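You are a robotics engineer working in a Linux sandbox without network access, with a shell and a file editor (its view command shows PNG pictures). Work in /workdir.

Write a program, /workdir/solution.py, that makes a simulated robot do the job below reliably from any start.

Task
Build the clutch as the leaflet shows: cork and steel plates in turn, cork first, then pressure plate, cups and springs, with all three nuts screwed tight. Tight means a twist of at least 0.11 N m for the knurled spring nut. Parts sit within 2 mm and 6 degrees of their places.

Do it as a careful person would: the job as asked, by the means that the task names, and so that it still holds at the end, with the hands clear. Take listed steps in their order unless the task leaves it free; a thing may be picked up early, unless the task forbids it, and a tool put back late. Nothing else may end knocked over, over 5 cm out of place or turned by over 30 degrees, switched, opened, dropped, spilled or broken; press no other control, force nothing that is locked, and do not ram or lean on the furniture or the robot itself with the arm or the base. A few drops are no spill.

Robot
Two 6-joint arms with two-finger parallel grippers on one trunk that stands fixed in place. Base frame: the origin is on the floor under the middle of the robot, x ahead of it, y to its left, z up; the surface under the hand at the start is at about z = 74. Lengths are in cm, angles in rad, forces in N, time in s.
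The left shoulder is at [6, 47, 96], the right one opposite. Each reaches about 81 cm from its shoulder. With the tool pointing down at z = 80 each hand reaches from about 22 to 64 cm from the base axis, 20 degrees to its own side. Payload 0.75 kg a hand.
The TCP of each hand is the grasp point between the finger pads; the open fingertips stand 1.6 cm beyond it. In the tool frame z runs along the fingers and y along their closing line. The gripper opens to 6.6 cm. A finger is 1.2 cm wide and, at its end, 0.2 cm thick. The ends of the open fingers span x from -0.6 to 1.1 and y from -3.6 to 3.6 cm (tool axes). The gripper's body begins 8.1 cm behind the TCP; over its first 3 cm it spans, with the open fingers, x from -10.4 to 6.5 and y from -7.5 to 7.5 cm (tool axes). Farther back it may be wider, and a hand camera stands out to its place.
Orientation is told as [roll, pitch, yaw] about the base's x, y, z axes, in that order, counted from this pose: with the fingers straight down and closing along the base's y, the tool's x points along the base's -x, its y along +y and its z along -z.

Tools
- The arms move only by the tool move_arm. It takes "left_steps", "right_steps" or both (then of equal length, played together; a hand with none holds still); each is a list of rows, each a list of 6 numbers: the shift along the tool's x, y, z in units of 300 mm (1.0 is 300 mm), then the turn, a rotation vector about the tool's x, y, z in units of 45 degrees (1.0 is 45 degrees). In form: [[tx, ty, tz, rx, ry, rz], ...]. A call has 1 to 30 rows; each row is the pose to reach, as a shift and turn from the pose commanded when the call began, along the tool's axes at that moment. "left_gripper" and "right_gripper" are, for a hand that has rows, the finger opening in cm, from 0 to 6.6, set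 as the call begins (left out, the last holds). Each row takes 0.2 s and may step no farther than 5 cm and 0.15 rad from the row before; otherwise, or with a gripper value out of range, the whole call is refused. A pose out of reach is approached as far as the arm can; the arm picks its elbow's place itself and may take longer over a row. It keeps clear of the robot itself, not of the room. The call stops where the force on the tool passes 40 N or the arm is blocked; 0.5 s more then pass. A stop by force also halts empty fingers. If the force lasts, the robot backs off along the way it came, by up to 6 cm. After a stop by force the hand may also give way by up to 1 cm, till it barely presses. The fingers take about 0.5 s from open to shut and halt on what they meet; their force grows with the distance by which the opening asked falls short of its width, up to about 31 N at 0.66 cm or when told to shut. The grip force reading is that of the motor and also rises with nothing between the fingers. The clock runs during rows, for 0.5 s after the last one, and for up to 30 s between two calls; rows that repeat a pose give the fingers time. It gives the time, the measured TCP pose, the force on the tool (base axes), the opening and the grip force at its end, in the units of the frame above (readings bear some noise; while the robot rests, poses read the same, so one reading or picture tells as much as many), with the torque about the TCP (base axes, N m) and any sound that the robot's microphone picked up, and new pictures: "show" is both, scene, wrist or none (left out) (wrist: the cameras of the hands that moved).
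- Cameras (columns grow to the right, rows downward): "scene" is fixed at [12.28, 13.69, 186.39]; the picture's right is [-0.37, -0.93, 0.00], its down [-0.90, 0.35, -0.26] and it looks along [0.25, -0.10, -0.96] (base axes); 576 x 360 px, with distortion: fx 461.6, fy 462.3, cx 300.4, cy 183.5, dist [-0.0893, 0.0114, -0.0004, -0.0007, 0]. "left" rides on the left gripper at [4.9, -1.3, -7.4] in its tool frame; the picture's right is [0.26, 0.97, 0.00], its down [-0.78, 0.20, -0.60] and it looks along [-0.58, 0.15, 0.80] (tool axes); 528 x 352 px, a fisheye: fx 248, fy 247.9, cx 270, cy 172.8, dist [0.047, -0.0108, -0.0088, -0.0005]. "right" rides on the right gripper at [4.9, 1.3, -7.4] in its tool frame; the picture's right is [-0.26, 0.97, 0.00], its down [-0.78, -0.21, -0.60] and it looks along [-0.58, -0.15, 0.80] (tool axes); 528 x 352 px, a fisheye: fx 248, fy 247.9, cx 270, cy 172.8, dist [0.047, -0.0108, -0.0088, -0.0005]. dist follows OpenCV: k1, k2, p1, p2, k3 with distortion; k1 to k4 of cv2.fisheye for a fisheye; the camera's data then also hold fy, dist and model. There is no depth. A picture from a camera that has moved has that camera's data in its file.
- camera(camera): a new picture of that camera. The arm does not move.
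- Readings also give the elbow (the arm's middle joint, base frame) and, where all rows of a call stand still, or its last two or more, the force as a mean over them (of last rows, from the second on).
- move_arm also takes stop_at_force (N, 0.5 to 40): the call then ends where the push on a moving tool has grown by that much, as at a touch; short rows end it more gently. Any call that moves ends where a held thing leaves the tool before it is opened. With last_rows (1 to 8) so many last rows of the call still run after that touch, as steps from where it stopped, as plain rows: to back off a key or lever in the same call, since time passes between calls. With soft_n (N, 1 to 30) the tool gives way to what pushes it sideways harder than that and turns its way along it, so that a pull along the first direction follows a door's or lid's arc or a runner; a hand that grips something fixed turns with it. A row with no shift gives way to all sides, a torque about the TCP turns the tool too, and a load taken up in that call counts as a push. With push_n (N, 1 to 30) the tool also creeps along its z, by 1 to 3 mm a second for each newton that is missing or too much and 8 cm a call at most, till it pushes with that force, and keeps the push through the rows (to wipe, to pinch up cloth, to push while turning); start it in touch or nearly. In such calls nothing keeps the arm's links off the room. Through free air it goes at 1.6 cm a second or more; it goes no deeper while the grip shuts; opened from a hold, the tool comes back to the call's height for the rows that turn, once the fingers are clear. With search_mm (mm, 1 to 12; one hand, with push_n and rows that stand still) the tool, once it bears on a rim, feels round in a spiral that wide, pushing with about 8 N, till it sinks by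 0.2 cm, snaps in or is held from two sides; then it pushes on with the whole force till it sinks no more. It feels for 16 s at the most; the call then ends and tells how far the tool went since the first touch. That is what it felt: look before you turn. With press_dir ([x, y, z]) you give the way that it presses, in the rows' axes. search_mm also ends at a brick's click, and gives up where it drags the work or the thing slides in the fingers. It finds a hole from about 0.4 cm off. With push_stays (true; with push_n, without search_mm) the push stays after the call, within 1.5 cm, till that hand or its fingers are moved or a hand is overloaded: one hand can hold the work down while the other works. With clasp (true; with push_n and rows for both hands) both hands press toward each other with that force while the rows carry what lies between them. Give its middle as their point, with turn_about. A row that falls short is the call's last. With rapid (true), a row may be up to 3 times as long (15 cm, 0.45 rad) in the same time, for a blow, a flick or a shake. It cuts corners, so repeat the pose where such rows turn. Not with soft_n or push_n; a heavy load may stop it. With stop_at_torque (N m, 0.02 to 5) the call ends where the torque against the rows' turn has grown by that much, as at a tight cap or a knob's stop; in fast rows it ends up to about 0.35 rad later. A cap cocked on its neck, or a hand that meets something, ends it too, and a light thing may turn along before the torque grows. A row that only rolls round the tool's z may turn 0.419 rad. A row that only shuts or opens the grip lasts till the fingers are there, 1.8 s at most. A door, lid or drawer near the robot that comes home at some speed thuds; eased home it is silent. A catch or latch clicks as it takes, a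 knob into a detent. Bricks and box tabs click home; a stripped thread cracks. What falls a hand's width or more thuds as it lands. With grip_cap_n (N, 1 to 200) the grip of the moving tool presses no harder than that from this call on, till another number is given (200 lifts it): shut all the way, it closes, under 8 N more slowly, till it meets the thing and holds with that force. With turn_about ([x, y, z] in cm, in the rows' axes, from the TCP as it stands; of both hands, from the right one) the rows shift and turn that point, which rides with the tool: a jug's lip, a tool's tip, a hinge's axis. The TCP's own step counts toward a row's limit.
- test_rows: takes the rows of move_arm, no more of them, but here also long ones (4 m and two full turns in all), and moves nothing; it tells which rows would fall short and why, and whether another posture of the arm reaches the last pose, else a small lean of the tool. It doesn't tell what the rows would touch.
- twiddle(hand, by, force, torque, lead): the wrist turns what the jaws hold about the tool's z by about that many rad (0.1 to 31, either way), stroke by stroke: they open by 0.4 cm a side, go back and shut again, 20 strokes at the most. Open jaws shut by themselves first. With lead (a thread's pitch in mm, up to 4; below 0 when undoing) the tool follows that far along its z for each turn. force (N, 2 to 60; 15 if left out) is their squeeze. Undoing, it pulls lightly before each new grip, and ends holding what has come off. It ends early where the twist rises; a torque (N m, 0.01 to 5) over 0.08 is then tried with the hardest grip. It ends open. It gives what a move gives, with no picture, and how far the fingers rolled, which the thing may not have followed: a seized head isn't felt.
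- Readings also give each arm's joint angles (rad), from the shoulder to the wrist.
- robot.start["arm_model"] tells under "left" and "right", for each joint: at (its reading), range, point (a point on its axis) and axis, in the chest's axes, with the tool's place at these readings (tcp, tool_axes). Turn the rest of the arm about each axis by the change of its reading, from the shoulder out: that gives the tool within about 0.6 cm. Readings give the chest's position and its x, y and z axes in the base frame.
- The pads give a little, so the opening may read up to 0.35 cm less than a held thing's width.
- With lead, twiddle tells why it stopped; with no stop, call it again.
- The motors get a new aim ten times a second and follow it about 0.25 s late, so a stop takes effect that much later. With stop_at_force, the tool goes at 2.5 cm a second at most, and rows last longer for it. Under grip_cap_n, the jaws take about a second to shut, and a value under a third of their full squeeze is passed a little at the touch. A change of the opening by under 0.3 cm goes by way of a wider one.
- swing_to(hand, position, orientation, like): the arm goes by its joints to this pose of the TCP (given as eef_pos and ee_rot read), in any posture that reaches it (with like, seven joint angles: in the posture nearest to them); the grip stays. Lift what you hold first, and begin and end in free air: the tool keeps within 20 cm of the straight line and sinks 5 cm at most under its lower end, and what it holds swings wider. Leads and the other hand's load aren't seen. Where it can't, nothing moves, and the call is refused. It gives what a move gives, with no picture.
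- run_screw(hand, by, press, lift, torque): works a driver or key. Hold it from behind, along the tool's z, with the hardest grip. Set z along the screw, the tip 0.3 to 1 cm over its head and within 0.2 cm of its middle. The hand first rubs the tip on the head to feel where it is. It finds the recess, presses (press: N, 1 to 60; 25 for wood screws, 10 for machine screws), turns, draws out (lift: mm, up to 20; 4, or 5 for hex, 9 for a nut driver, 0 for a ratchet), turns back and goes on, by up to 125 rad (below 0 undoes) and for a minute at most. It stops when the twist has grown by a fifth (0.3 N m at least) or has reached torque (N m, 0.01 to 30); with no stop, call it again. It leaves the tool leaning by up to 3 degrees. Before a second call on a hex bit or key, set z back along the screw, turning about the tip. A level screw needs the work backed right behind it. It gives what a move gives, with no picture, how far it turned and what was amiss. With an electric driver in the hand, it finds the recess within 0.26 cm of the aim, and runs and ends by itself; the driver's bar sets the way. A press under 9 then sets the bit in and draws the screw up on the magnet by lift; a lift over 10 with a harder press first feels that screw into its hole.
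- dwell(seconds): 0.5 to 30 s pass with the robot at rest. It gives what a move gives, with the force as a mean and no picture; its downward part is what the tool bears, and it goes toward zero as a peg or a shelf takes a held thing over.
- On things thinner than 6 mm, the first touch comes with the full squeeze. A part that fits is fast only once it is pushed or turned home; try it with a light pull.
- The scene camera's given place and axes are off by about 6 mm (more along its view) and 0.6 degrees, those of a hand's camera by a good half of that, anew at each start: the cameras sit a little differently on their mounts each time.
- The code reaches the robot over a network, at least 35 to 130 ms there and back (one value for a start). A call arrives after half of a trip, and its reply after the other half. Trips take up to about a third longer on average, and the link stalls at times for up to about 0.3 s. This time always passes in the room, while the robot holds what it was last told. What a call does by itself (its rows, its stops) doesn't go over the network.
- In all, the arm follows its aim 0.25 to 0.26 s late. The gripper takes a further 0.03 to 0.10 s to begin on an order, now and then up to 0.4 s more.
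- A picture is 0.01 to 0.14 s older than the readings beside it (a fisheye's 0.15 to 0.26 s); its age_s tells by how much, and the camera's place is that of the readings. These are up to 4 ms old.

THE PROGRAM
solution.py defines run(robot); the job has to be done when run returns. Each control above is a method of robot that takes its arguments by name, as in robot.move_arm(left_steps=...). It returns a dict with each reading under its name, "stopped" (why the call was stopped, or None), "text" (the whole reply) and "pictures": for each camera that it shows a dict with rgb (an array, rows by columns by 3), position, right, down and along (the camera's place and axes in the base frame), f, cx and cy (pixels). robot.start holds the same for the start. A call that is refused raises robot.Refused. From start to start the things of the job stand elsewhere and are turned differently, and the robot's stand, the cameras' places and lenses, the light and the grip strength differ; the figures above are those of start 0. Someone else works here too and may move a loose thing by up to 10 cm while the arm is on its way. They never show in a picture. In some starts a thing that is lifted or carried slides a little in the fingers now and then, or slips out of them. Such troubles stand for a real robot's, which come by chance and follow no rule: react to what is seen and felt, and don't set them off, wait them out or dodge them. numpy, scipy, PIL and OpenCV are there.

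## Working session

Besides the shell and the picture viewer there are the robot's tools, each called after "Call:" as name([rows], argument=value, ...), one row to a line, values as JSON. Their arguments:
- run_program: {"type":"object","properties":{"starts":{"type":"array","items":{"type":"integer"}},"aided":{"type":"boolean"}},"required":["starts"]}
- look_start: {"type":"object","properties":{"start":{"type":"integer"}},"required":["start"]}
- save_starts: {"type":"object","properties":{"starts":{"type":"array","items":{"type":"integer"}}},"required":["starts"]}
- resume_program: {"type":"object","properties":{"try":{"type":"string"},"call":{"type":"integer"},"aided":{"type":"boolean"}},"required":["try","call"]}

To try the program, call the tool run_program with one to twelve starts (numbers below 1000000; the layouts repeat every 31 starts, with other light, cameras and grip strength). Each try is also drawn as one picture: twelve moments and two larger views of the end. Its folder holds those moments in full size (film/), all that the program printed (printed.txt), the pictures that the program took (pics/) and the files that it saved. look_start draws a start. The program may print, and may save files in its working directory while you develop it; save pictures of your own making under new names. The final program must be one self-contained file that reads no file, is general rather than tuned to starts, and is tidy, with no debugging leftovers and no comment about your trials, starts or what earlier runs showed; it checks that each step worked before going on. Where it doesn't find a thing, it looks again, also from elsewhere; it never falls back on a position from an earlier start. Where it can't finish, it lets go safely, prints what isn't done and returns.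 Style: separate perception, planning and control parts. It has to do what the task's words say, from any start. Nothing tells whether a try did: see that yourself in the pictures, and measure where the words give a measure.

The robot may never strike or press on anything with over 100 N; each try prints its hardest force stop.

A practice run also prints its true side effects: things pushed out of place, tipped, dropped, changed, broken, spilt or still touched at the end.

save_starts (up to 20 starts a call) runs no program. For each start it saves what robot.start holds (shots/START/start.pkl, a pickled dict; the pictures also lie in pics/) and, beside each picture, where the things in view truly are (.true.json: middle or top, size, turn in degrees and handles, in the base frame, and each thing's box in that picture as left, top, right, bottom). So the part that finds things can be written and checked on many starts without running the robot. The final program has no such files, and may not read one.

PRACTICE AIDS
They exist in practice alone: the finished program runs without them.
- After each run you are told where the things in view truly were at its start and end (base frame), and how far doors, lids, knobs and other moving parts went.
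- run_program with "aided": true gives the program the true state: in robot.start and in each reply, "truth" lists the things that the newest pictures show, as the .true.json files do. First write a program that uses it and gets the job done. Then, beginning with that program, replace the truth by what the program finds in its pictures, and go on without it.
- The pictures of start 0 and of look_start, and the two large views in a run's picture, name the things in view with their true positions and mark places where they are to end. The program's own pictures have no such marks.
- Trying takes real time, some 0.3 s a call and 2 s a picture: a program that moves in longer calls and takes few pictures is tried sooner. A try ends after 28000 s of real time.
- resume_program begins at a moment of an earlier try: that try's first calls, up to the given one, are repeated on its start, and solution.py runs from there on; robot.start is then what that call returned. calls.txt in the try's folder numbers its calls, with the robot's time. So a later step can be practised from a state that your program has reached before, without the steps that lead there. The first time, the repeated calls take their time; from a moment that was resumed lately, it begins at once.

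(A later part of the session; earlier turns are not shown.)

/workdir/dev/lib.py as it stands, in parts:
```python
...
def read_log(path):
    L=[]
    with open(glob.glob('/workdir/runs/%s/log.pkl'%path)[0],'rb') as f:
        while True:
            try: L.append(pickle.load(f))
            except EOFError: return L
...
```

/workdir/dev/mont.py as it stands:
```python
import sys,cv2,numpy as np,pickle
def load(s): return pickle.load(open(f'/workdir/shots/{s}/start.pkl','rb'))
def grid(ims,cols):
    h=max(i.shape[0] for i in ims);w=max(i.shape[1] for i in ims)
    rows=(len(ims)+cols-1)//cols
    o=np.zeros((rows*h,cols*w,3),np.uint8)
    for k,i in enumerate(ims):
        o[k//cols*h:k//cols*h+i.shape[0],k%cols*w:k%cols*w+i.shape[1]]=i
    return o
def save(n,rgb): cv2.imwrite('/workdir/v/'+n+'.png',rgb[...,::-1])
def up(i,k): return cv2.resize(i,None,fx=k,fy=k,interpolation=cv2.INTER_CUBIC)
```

```bash
cd /workdir; sed -n 330,468p src/b_shapes.py; cat dev/u2.py dev/lib.py; grep -n "LAID steel\|lowered\|lined" runs/021_start26/notes.txt | head -30
```

```text
            cylinder_distance(points, self.wall_outer, 0, self.wall_top),
            cylinder_distance(points, self.stud_circle + 0.8, 0, self.stud_top + 0.5)])

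    def close_distance(self, points, but=None):
        """The distance for fingers that reach in; `but` leaves out one stud with what is on it."""
        radius = np.hypot(points[:, 0], points[:, 1])
        wall = np.maximum.reduce([cylinder_distance(points, self.wall_outer, 0, self.wall_top),
                                  self.wall_inner - radius, self.slot_half_width + 0.1 - self.off_slot(points)])
        hub = np.maximum(cylinder_distance(points, self.hub_outer, 0, self.hub_top), self.hub_inner - radius)
        others = [centre for k, centre in enumerate(self.studs()) if k != but]
        studs = [cylinder_distance(points - (*centre, 0), self.stud, 0, self.stud_top) for centre in others]
        parts = [part.shape.distance(apply(inverse(part.pose), points)) for part in self.mounted
                 if but is None or np.hypot(*(part.pose[:2, 3] - self.studs()[but])) > 1]
        return np.minimum.reduce([wall, hub, cylinder_distance(points, self.gear, 0, self.floor)] + studs + parts)

    def stud_edges(self, eye, lowest):
        pieces = []
        for centre in self.studs():
            pieces += [flanks(eye, self.stud, lowest, self.stud_top - 0.2, 8, centre),
                       arc(self.stud, self.stud_top, 8, centre=centre)]
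        return joined(pieces)

    def wall_edges(self):
        mouth, half = self.slot_mouth / self.wall_outer + 0.02, self.slot_half_width
        sector = [arc(self.wall_outer, self.wall_top, 20, mouth, np.pi / 3 - mouth),
                  arc(self.wall_inner, self.wall_shoulder, 8, mouth, np.pi / 3 - mouth)]
        for radius, y in itertools.product((self.wall_inner, self.wall_outer), (-half, half)):
            x = np.sqrt(radius ** 2 - y ** 2)
            sector.append(line((x, y, self.floor + 0.1), (x, y, self.wall_shoulder - 0.1), 6))
        return repeated(sector, 6)

    def solid(self, points):
        radius, height = np.hypot(points[..., 0], points[..., 1]), points[..., 2]
        top = np.interp(radius, (self.wall_inner, self.wall_outer), (self.wall_shoulder, self.wall_top))
        wall = ((radius > self.wall_inner + 0.02) & (radius < self.wall_outer - 0.02)
                & (height < top - 0.02) & (self.off_slot(points) > self.slot_half_width + 0.02))
        hub = (radius > self.hub_inner + 0.02) & (radius < self.hub_outer - 0.02) & (height < self.hub_top - 0.02)
        pack = (radius < self.wall_inner) & (height < self.level - 0.1)
        return wall | hub | pack | ((radius < self.gear) & (height < self.floor - 0.1))

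    def hides(self, points, eye):
        sight = (eye - points) / np.maximum(eye[2] - points[:, 2:], 1.0)
        rises = np.linspace(0.2, 2.45, 22) ** 2
        hidden = self.solid(points[:, None] + rises[None, :, None] * sight[:, None]).any(axis=1)
        return hidden | screened(self.mounted[7:], np.eye(4), points, eye)

    def edges(self, eye):
        points, tangents = joined([
            rectangle((-self.base_x, -self.base_y), (self.base_x, self.base_y), self.base_top, 24),
            self.wall_edges(), self.stud_edges(eye, 6.0),
            arc(self.hub_inner, self.hub_top, 60), arc(self.hub_outer, self.hub_top, 60)])
        return points, tangents, ~self.hides(points, eye)


class Sleeve(Part):
    """What cups, springs and nuts share: a round body with a bore; its frame lies at its middle.

    profile() gives the barrels (radius, low, high) that make the body and the circles (radius, height)
    that show on its outside; `tint` is the range of its redness and yellowness.
    """

    size, symmetry, close_look = 1.5, 0, 14
    seated_merit, most_hang, touch_radius = 0.1, 0.7, 0.9

    @property
    def top(self):
        return self.length / 2

    @property
    def bottom(self):
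        return -self.length / 2

    def rests(self):
        """The poses in which the part can stand or lie on a level at height zero."""
        ends = [pose(rot_x(flip), self.top * UP) for flip in ((0,) if self.reversible else (0, np.pi))]
        lying = rot_y(np.pi / 2 - (self.rim - self.radius) / (self.length - 0.2))
        return ends + [pose(rot_z(yaw) @ lying, (self.rim + self.radius) / 2 * UP)
                       for yaw in np.arange(0, 180 if self.reversible else 360, 15) * DEG]

    def edges(self, eye):
        barrels, circles = self.profile()
        bearing = np.arctan2(eye[1], eye[0])
        points, tangents = joined([arc(radius, height, 28, bearing, bearing + 2 * np.pi) for radius, height in circles] + [
            flanks(eye, radius, low + 0.1, high - 0.1, int(6 * (high - low))) for radius, low, high in barrels
            if high - low > 0.4])
        probes = points[:, None] + np.arange(0.35, 1.8, 0.15)[:, None] ** 2 * unit(eye - points)[:, None]
        seen = np.min([cylinder_distance(probes, *barrel) for barrel in barrels], axis=(0, 2)) > -0.015
        upper = eye[2] > 0
        end, bore = (self.top, self.bore) if upper else (self.bottom, self.lower_bore)
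        mouth = arc(bore, end, 24)
        hole = arc(self.lower_bore if upper else self.bore, -end + self.floor, 16)
        return joined([(points, tangents, seen), (*mouth, np.full(24, abs(eye[2]) > 0.25 * np.linalg.norm(eye))),
                       (*hole, np.hypot(*sight_at(hole[0], eye, end)[:, :2].T) < bore - 0.1)])

    def distance(self, points):
        return cylinder_distance(points, self.rim, self.bottom, self.top)


class Cup(Sleeve):
    """A grey cup with a flange at its top and a hole in its floor."""

    name, reversible = "spring cup", False
    radius, rim, length, bore, lower_bore, bevel, flange, floor = 0.8, 1.045, 2.0, 0.735, 0.335, 0.08, 0.15, 0.12
    grip, drop = 0.1, 0.8
    tint = (-0.15, -0.12), (0.06, 0.1)

    def profile(self):
        return ([(self.radius, self.bottom + self.bevel, self.top), (self.rim, self.top - self.flange, self.top)],
                [(self.rim, self.top - 0.01), (self.radius - self.bevel, self.bottom)])


class Spring(Sleeve):
    """A green coil."""

    name, reversible = "spring", True
    radius, rim, length, bore, lower_bore, bevel, floor = 0.62, 0.62, 3.0, 0.475, 0.475, 0.12, 0.0
    grip, drop = 0.45, 1.3
    tint = (-2.0, 0.05), (-0.25, 0.7)

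    def profile(self):
        high = self.top - self.bevel
        return [(self.radius, -high, high)], [(self.radius, high), (self.radius, -high)]


class Nut(Sleeve):
    """A brass nut: a knurled barrel over a plain collar."""

    name, reversible = "nut", False
    radius, rim, length, bore, lower_bore, bevel, floor = 0.73, 0.73, 1.6, 0.34, 0.34, 0.085, 0.0
    collar, shoulder = 0.665, -0.255
    grip, drop = 0.45, 0.0
    tint = (0.1, 0.52), (0.55, 2.0)

    def profile(self):
        face = self.radius - self.bevel
        return ([(self.radius, self.shoulder, self.top - self.bevel), (self.collar, self.bottom, self.top)],
                [(face, self.top), (self.radius, self.shoulder), (self.collar, self.bottom)])


from lib import *
# crops: run k,k,k  x0 y0 w h zoom
ims=[];x0,y0,w,h,z=map(int,sys.argv[1:6])
for a in sys.argv[6:]:
    run,ks=a.split(':');L=read_log(run)
    ks=range(*map(int,ks.split('-'))) if '-' in ks else map(int,ks.split(','))
    for k in ks:
        for c,d in L[k][2].get('pictures',{}).items():
            if c!='scene': ims.append(label(up(np.ascontiguousarray(d['rgb'][y0:y0+h,x0:x0+w]),z),str(k)))
save('a',grid(ims,max(1,1600//(w*z))))
import os,glob,pickle,json,sys
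os.environ['OPENBLAS_NUM_THREADS']='1'
for f in sorted(glob.glob('/workdir/src/*.py')): exec(compile(open(f).read(),f,'exec'))
from mont import load,grid,save,up
np.set_printoptions(suppress=True,linewidth=200,precision=2)
def read_cam(d):
    u,_,v=np.linalg.svd(np.c_[d['right'],d['down'],d['along']]);return pose(u@v,d['position'])
def overlay(pic,items,k=3,crop=None,mask=False,gamma=1):
    im=(255*(np.clip(pic.colour,0,255)/255)**gamma).astype(np.uint8)
    if mask: im[pic.free==0]=im[pic.free==0]//2+np.array([0,0,100],np.uint8)
    im=up(im,k).copy();U=[]
    for it,col in zip(items,[(0,255,0),(255,0,255),(0,255,255),(255,255,0)]*9):
        P,D,s=it[0].edges(pic.eye_in(it[1]));u=pic.project(apply(it[1],P[s]));u=u[pic.shows(u)];U.append(u)
        for a in u: cv2.circle(im,tuple(int(v) for v in ((a+.5)*k-.5)*4),3,col,-1,cv2.LINE_AA,2)
    if crop:
        u=np.concatenate(U);c=((u.min(0)+u.max(0))/2 if len(u) else np.array([264,100]))
        x0=int(np.clip(c[0]-crop[0]/2,0,528-crop[0]));y0=int(np.clip(c[1]-crop[1]/2,0,352-crop[1]))
        im=im[y0*k:(y0+crop[1])*k,x0*k:(x0+crop[0])*k]
    return np.ascontiguousarray(im)
def label(im,t):
    cv2.putText(im,t,(3,14),0,.5,(0,0,0),3);cv2.putText(im,t,(3,14),0,.5,(255,255,0),1);return im
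def shape_bundle(views,names,prior,spreads=(2,1.5,1,1,.8,.7,.7),sig=.3):
    """views: [pic, shape, guess, pose]; tunes class attributes"""
    cls=type(views[0][1]);x0=np.array([getattr(cls,n) for n in names],float)
    for sp in spreads:
        H=np.eye(len(names))/sig**2;x=np.array([getattr(cls,n) for n in names],float);b=H@(x0-x)
        for v in views:
            pic,sh,g,T=v;f=fit_shape(pic,sh,g,prior,(sp,),T);v[3]=T=f.pose
            eye=pic.eye_in(T);P,D,s=sh.edges(eye);s=s&pic.shows(pic.project(apply(T,P)))
            if s.sum()<8: continue
            m,w,J,_=edge_offsets(pic,T,P[s],D[s],sp);S=[];w=w*.15
            for n in names:
                a=getattr(cls,n);setattr(cls,n,a+1e-4);S.append(np.sum(J[:,:3]*(sh.edges(eye)[0]-P)[s],1)/1e-4);setattr(cls,n,a)
            S=np.array(S).T;A=np.linalg.inv(J.T*w@J+prior);C=S.T*w@J
            H+=S.T*w@S-C@A@C.T;b+=S.T*w@m-C@A@(J.T*w@m+prior@step_between(T,g))
        for n,v in zip(names,x+np.linalg.solve(H,b)): setattr(cls,n,float(v))
    print(', '.join('%s %.3f(%.3f)'%(n,getattr(cls,n),e) for n,e in zip(names,np.sqrt(np.diag(np.linalg.inv(H))))))
def start_pic(S,h):
    d=S['pictures'][h];pic=Picture(d,read_cam(d));f=find_fingertips(pic,read_tool(S,h),S[h+'_finger_gap'])
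    for hull in Fingertips(S[h+'_finger_gap']).hulls(): pic.hide(apply(f.pose,hull))
    return pic
def read_log(path):
    L=[]
    with open(glob.glob('/workdir/runs/%s/log.pkl'%path)[0],'rb') as f:
        while True:
            try: L.append(pickle.load(f))
            except EOFError: return L
def shots_of(L,cal):
    return [Shot(h,cal.linkage[h].joints(read_tool(r,h)),r[h+'_finger_gap'],r['pictures'][h]) for n,kw,r in L if isinstance(r,dict) for h in SIDES if h in r.get('pictures',{})]
def standing(p): return flat_pose(p[0,3],p[1,3],TABLE,yaw_of(p))
def calibrate(L,most=40):
    S=L[0][2];cal=Calibration(S);SH=shots_of(L,cal);tr={};B=None
    for sh in SH[:2]:
        side=SIDES[sh.hand];cal.learn_mount(sh);pic=cal.picture(sh);f=find_tray(pic,Tray(side),np.array([48,10+32*side,74.]),22)
        tr[sh.hand]=Thing(Tray(side),standing(f.pose));cal.note(sh,pic,tr[sh.hand],f)
    cal.solve(4)
    for k,sh in enumerate(SH[2:most]):
        pic=cal.picture(sh)
        for t in tr.values():
            if pic.shows(pic.project(apply(t.pose,t.shape.edges(None)[0]))).mean()<.35: continue
            f=nearby_fit(pic,t.shape,t.pose,doubt(1,1,2,2))
            if merit(f)<.6: f=max(f,find_tray(pic,t.shape,t.pose[:3,3],5),key=merit)
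            if merit(f)>.55: cal.note(sh,pic,t,f)
        cal.solve(2)
    return cal,SH,tr
def all_truth(L):
    things=[]
    for n,kw,r in L:
        for t in (r.get('truth',[]) if isinstance(r,dict) else []):
            things=[o for o in things if np.linalg.norm(np.array(o['centre'])-t['centre'])>.6 or o['name']!=t['name']]+[t]
    return things
KIND={'cork plate':CorkPlate,'steel plate':SteelPlate,'pressure plate':PressurePlate,'spring cup':Cup,'clutch spring':Spring,'knurled spring nut':Nut}
class _U(pickle.Unpickler):
    def persistent_load(s,i): return None
    def find_class(s,m,n):
        if m=='<run_path>': return globals().get(n) or type(n,(),{})
        return super().find_class(m,n)
def state(run,n): return _U(open(glob.glob('/workdir/runs/%s*/state_%d.pkl'%(run,n))[0],'rb')).load()[1]
def survey_data(run):
    p=sorted(glob.glob('/workdir/runs/%s/state_*.pkl'%run),key=lambda p:int(p.split('_')[-1][:-4]))[0]
    sc,shots=_U(open(p,'rb')).load()[1][:2];L=read_log(run)[:27]
    return sc,shots,all_truth(L)
def saved(run,k=0): return _U(open(sorted(glob.glob('/workdir/runs/%s/state_*.pkl'%run),key=lambda p:int(p.split('_')[-1][:-4]))[k],'rb')).load()[1]

def note(*a): pass
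def tell(T): return '%s yaw %.1f lean %.1f' % (T[:3, 3].round(2), yaw_of(T) / DEG, lean_of(T) / DEG)
def true_near(*a): return ''
def in_tool(a, b): return np.r_[b[:3, 3] - a[:3, 3], turn_vector(b[:3, :3] @ a[:3, :3].T) / DEG]
54:[49] lined [ 0.04  0.03  0.24 -0.  ]
58:[54] lined [-0.03  0.05  0.23 -0.  ]
59:[55] lowered [-0.05  0.09 -0.08  0.  ]
75:[71] lined [ 0.01  0.02  0.28 -0.  ]
79:[74] lined [0.04 0.03 0.41 0.01]
80:[75] lowered [0.01 0.   0.09 0.  ]
83:[78] LAID steel plate hang 1.42 [-0.02 -0.04  5.65] yaw 30.2 lean 6.3 want [0.  0.  4.7] yaw 30.0 lean 0.0 0.61 184 ('TRUE', [45.9, 20.2, 79.4], 90.0, 11) ('TRUE', [45.9, 20.2, 78.3], -90.0, 0)
86:[79] LAID steel plate hang 1.69 [-0.   -0.02  5.53] yaw 29.3 lean 11.6 want [0.  0.  4.7] yaw 30.0 lean 0.0 0.60 248 ('TRUE', [45.9, 20.2, 79.4], 90.0, 11) ('TRUE', [45.9, 20.2, 78.3], -90.0, 0)
91:[84] LAID steel plate hang 0.48 [ 0.09 -0.08  4.91] yaw 30.1 lean 3.6 want [0.  0.  4.7] yaw 30.0 lean 0.0 0.51 165 ('TRUE', [45.9, 20.1, 78.5], 90.0, 0) ('TRUE', [45.9, 20.2, 78.3], -90.0, 0)
94:[85] LAID steel plate hang 0.17 [ 0.11 -0.05  4.72] yaw 30.4 lean 2.1 want [0.  0.  4.7] yaw 30.0 lean 0.0 0.52 211 ('TRUE', [45.9, 20.1, 78.5], 90.0, 0) ('TRUE', [45.9, 20.2, 78.3], -90.0, 0)
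107:[99] lined [-0.07  0.01  0.11  0.  ]
111:[102] lined [0.05 0.04 0.18 0.  ]
112:[103] lowered [ 0.02  0.06 -0.05 -0.  ]
137:[129] lined [-0.01  0.02  0.14  0.  ]
141:[135] lined [ 0.   -0.07  0.49 -0.01]
142:[136] lowered [ 0.12 -0.03  0.17 -0.  ]
145:[139] LAID steel plate hang 0.05 [ 0.11 -0.09  5.21] yaw 30.0 lean 0.5 want [0.  0.  5.2] yaw 30.0 lean 0.0 0.50 183 ('TRUE', [45.9, 20.1, 79.0], -90.0, 0) ('TRUE', [45.9, 20.2, 78.3], -90.0, 0)
158:[150] lined [0.02 0.04 0.2  0.  ]
162:[153] lined [ 0.03 -0.03  0.16  0.  ]
163:[154] lowered [ 0.08 -0.06  0.12 -0.  ]
201:[199] lined [0.   0.07 0.16 0.  ]
205:[204] lined [ 0.04 -0.02  0.4  -0.  ]
206:[205] lowered [ 0.09  0.07  0.13 -0.  ]
209:[208] LAID steel plate hang 0.53 [ 0.02 -0.12  5.96] yaw 29.6 lean 3.6 want [0.  0.  5.7] yaw 30.0 lean 0.0 0.66 198 ('TRUE', [45.8, 20.1, 79.9], -30.0, 4) ('TRUE', [45.9, 20.2, 78.3], -90.0, 0)
212:[209] LAID steel plate hang 0.61 [ 0.05 -0.13  5.99] yaw 29.7 lean 4.2 want [0.  0.  5.7] yaw 30.0 lean 0.0 0.76 267 ('TRUE', [45.8, 20.1, 79.9], -30.0, 4) ('TRUE', [45.9, 20.2, 78.3], -90.0, 0)
217:[216] LAID steel plate hang 0.04 [ 0.01 -0.04  5.67] yaw 29.7 lean 0.9 want [0.  0.  5.7] yaw 30.0 lean 0.0 0.71 182 ('TRUE', [45.9, 20.1, 79.5], -30.0, 0) ('TRUE', [45.9, 20.2, 78.3], -90.0, 0)
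230:[228] lined [0.02 0.04 0.25 0.  ]
234:[230] lined [ 0.02 -0.05  0.11  0.  ]
235:[231] lowered [ 0.02  0.01 -0.12 -0.  ]
251:[244] lined [ 0.02  0.03  0.02 -0.  ]
```

```bash
cd /workdir/dev; python3 u2.py 130 30 260 200 3 021_start26:68,72,78,79
```

```text
(no output)
```

View /workdir/v/a.png

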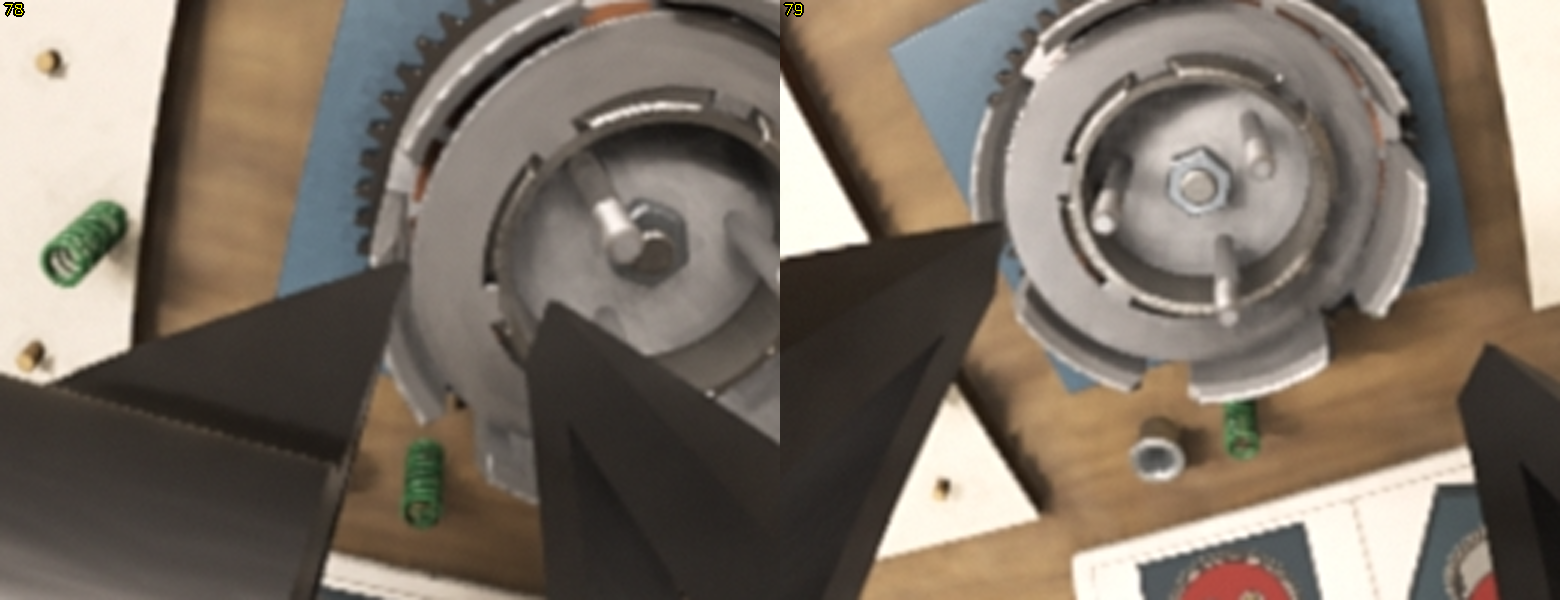

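```bash
cd /workdir/dev; python3 - <<'E'
from lib import *
L=read_log('021_start26')
print([k for k in range(90) if isinstance(L[k][2],dict) and L[k][2].get('pictures')])
E
python3 u2.py 230 20 200 150 4 021_start26:58,67,70,74
```

```text
[0, 2, 3, 4, 5, 6, 7, 8, 9, 10, 11, 12, 13, 15, 16, 17, 18, 19, 20, 21, 22, 23, 24, 25, 26, 27, 29, 30, 31, 32, 33, 35, 37, 38, 39, 40, 41, 45, 46, 49, 51, 57, 58, 59, 65, 67, 71, 74, 78, 79, 80, 84, 85, 86, 87]
```

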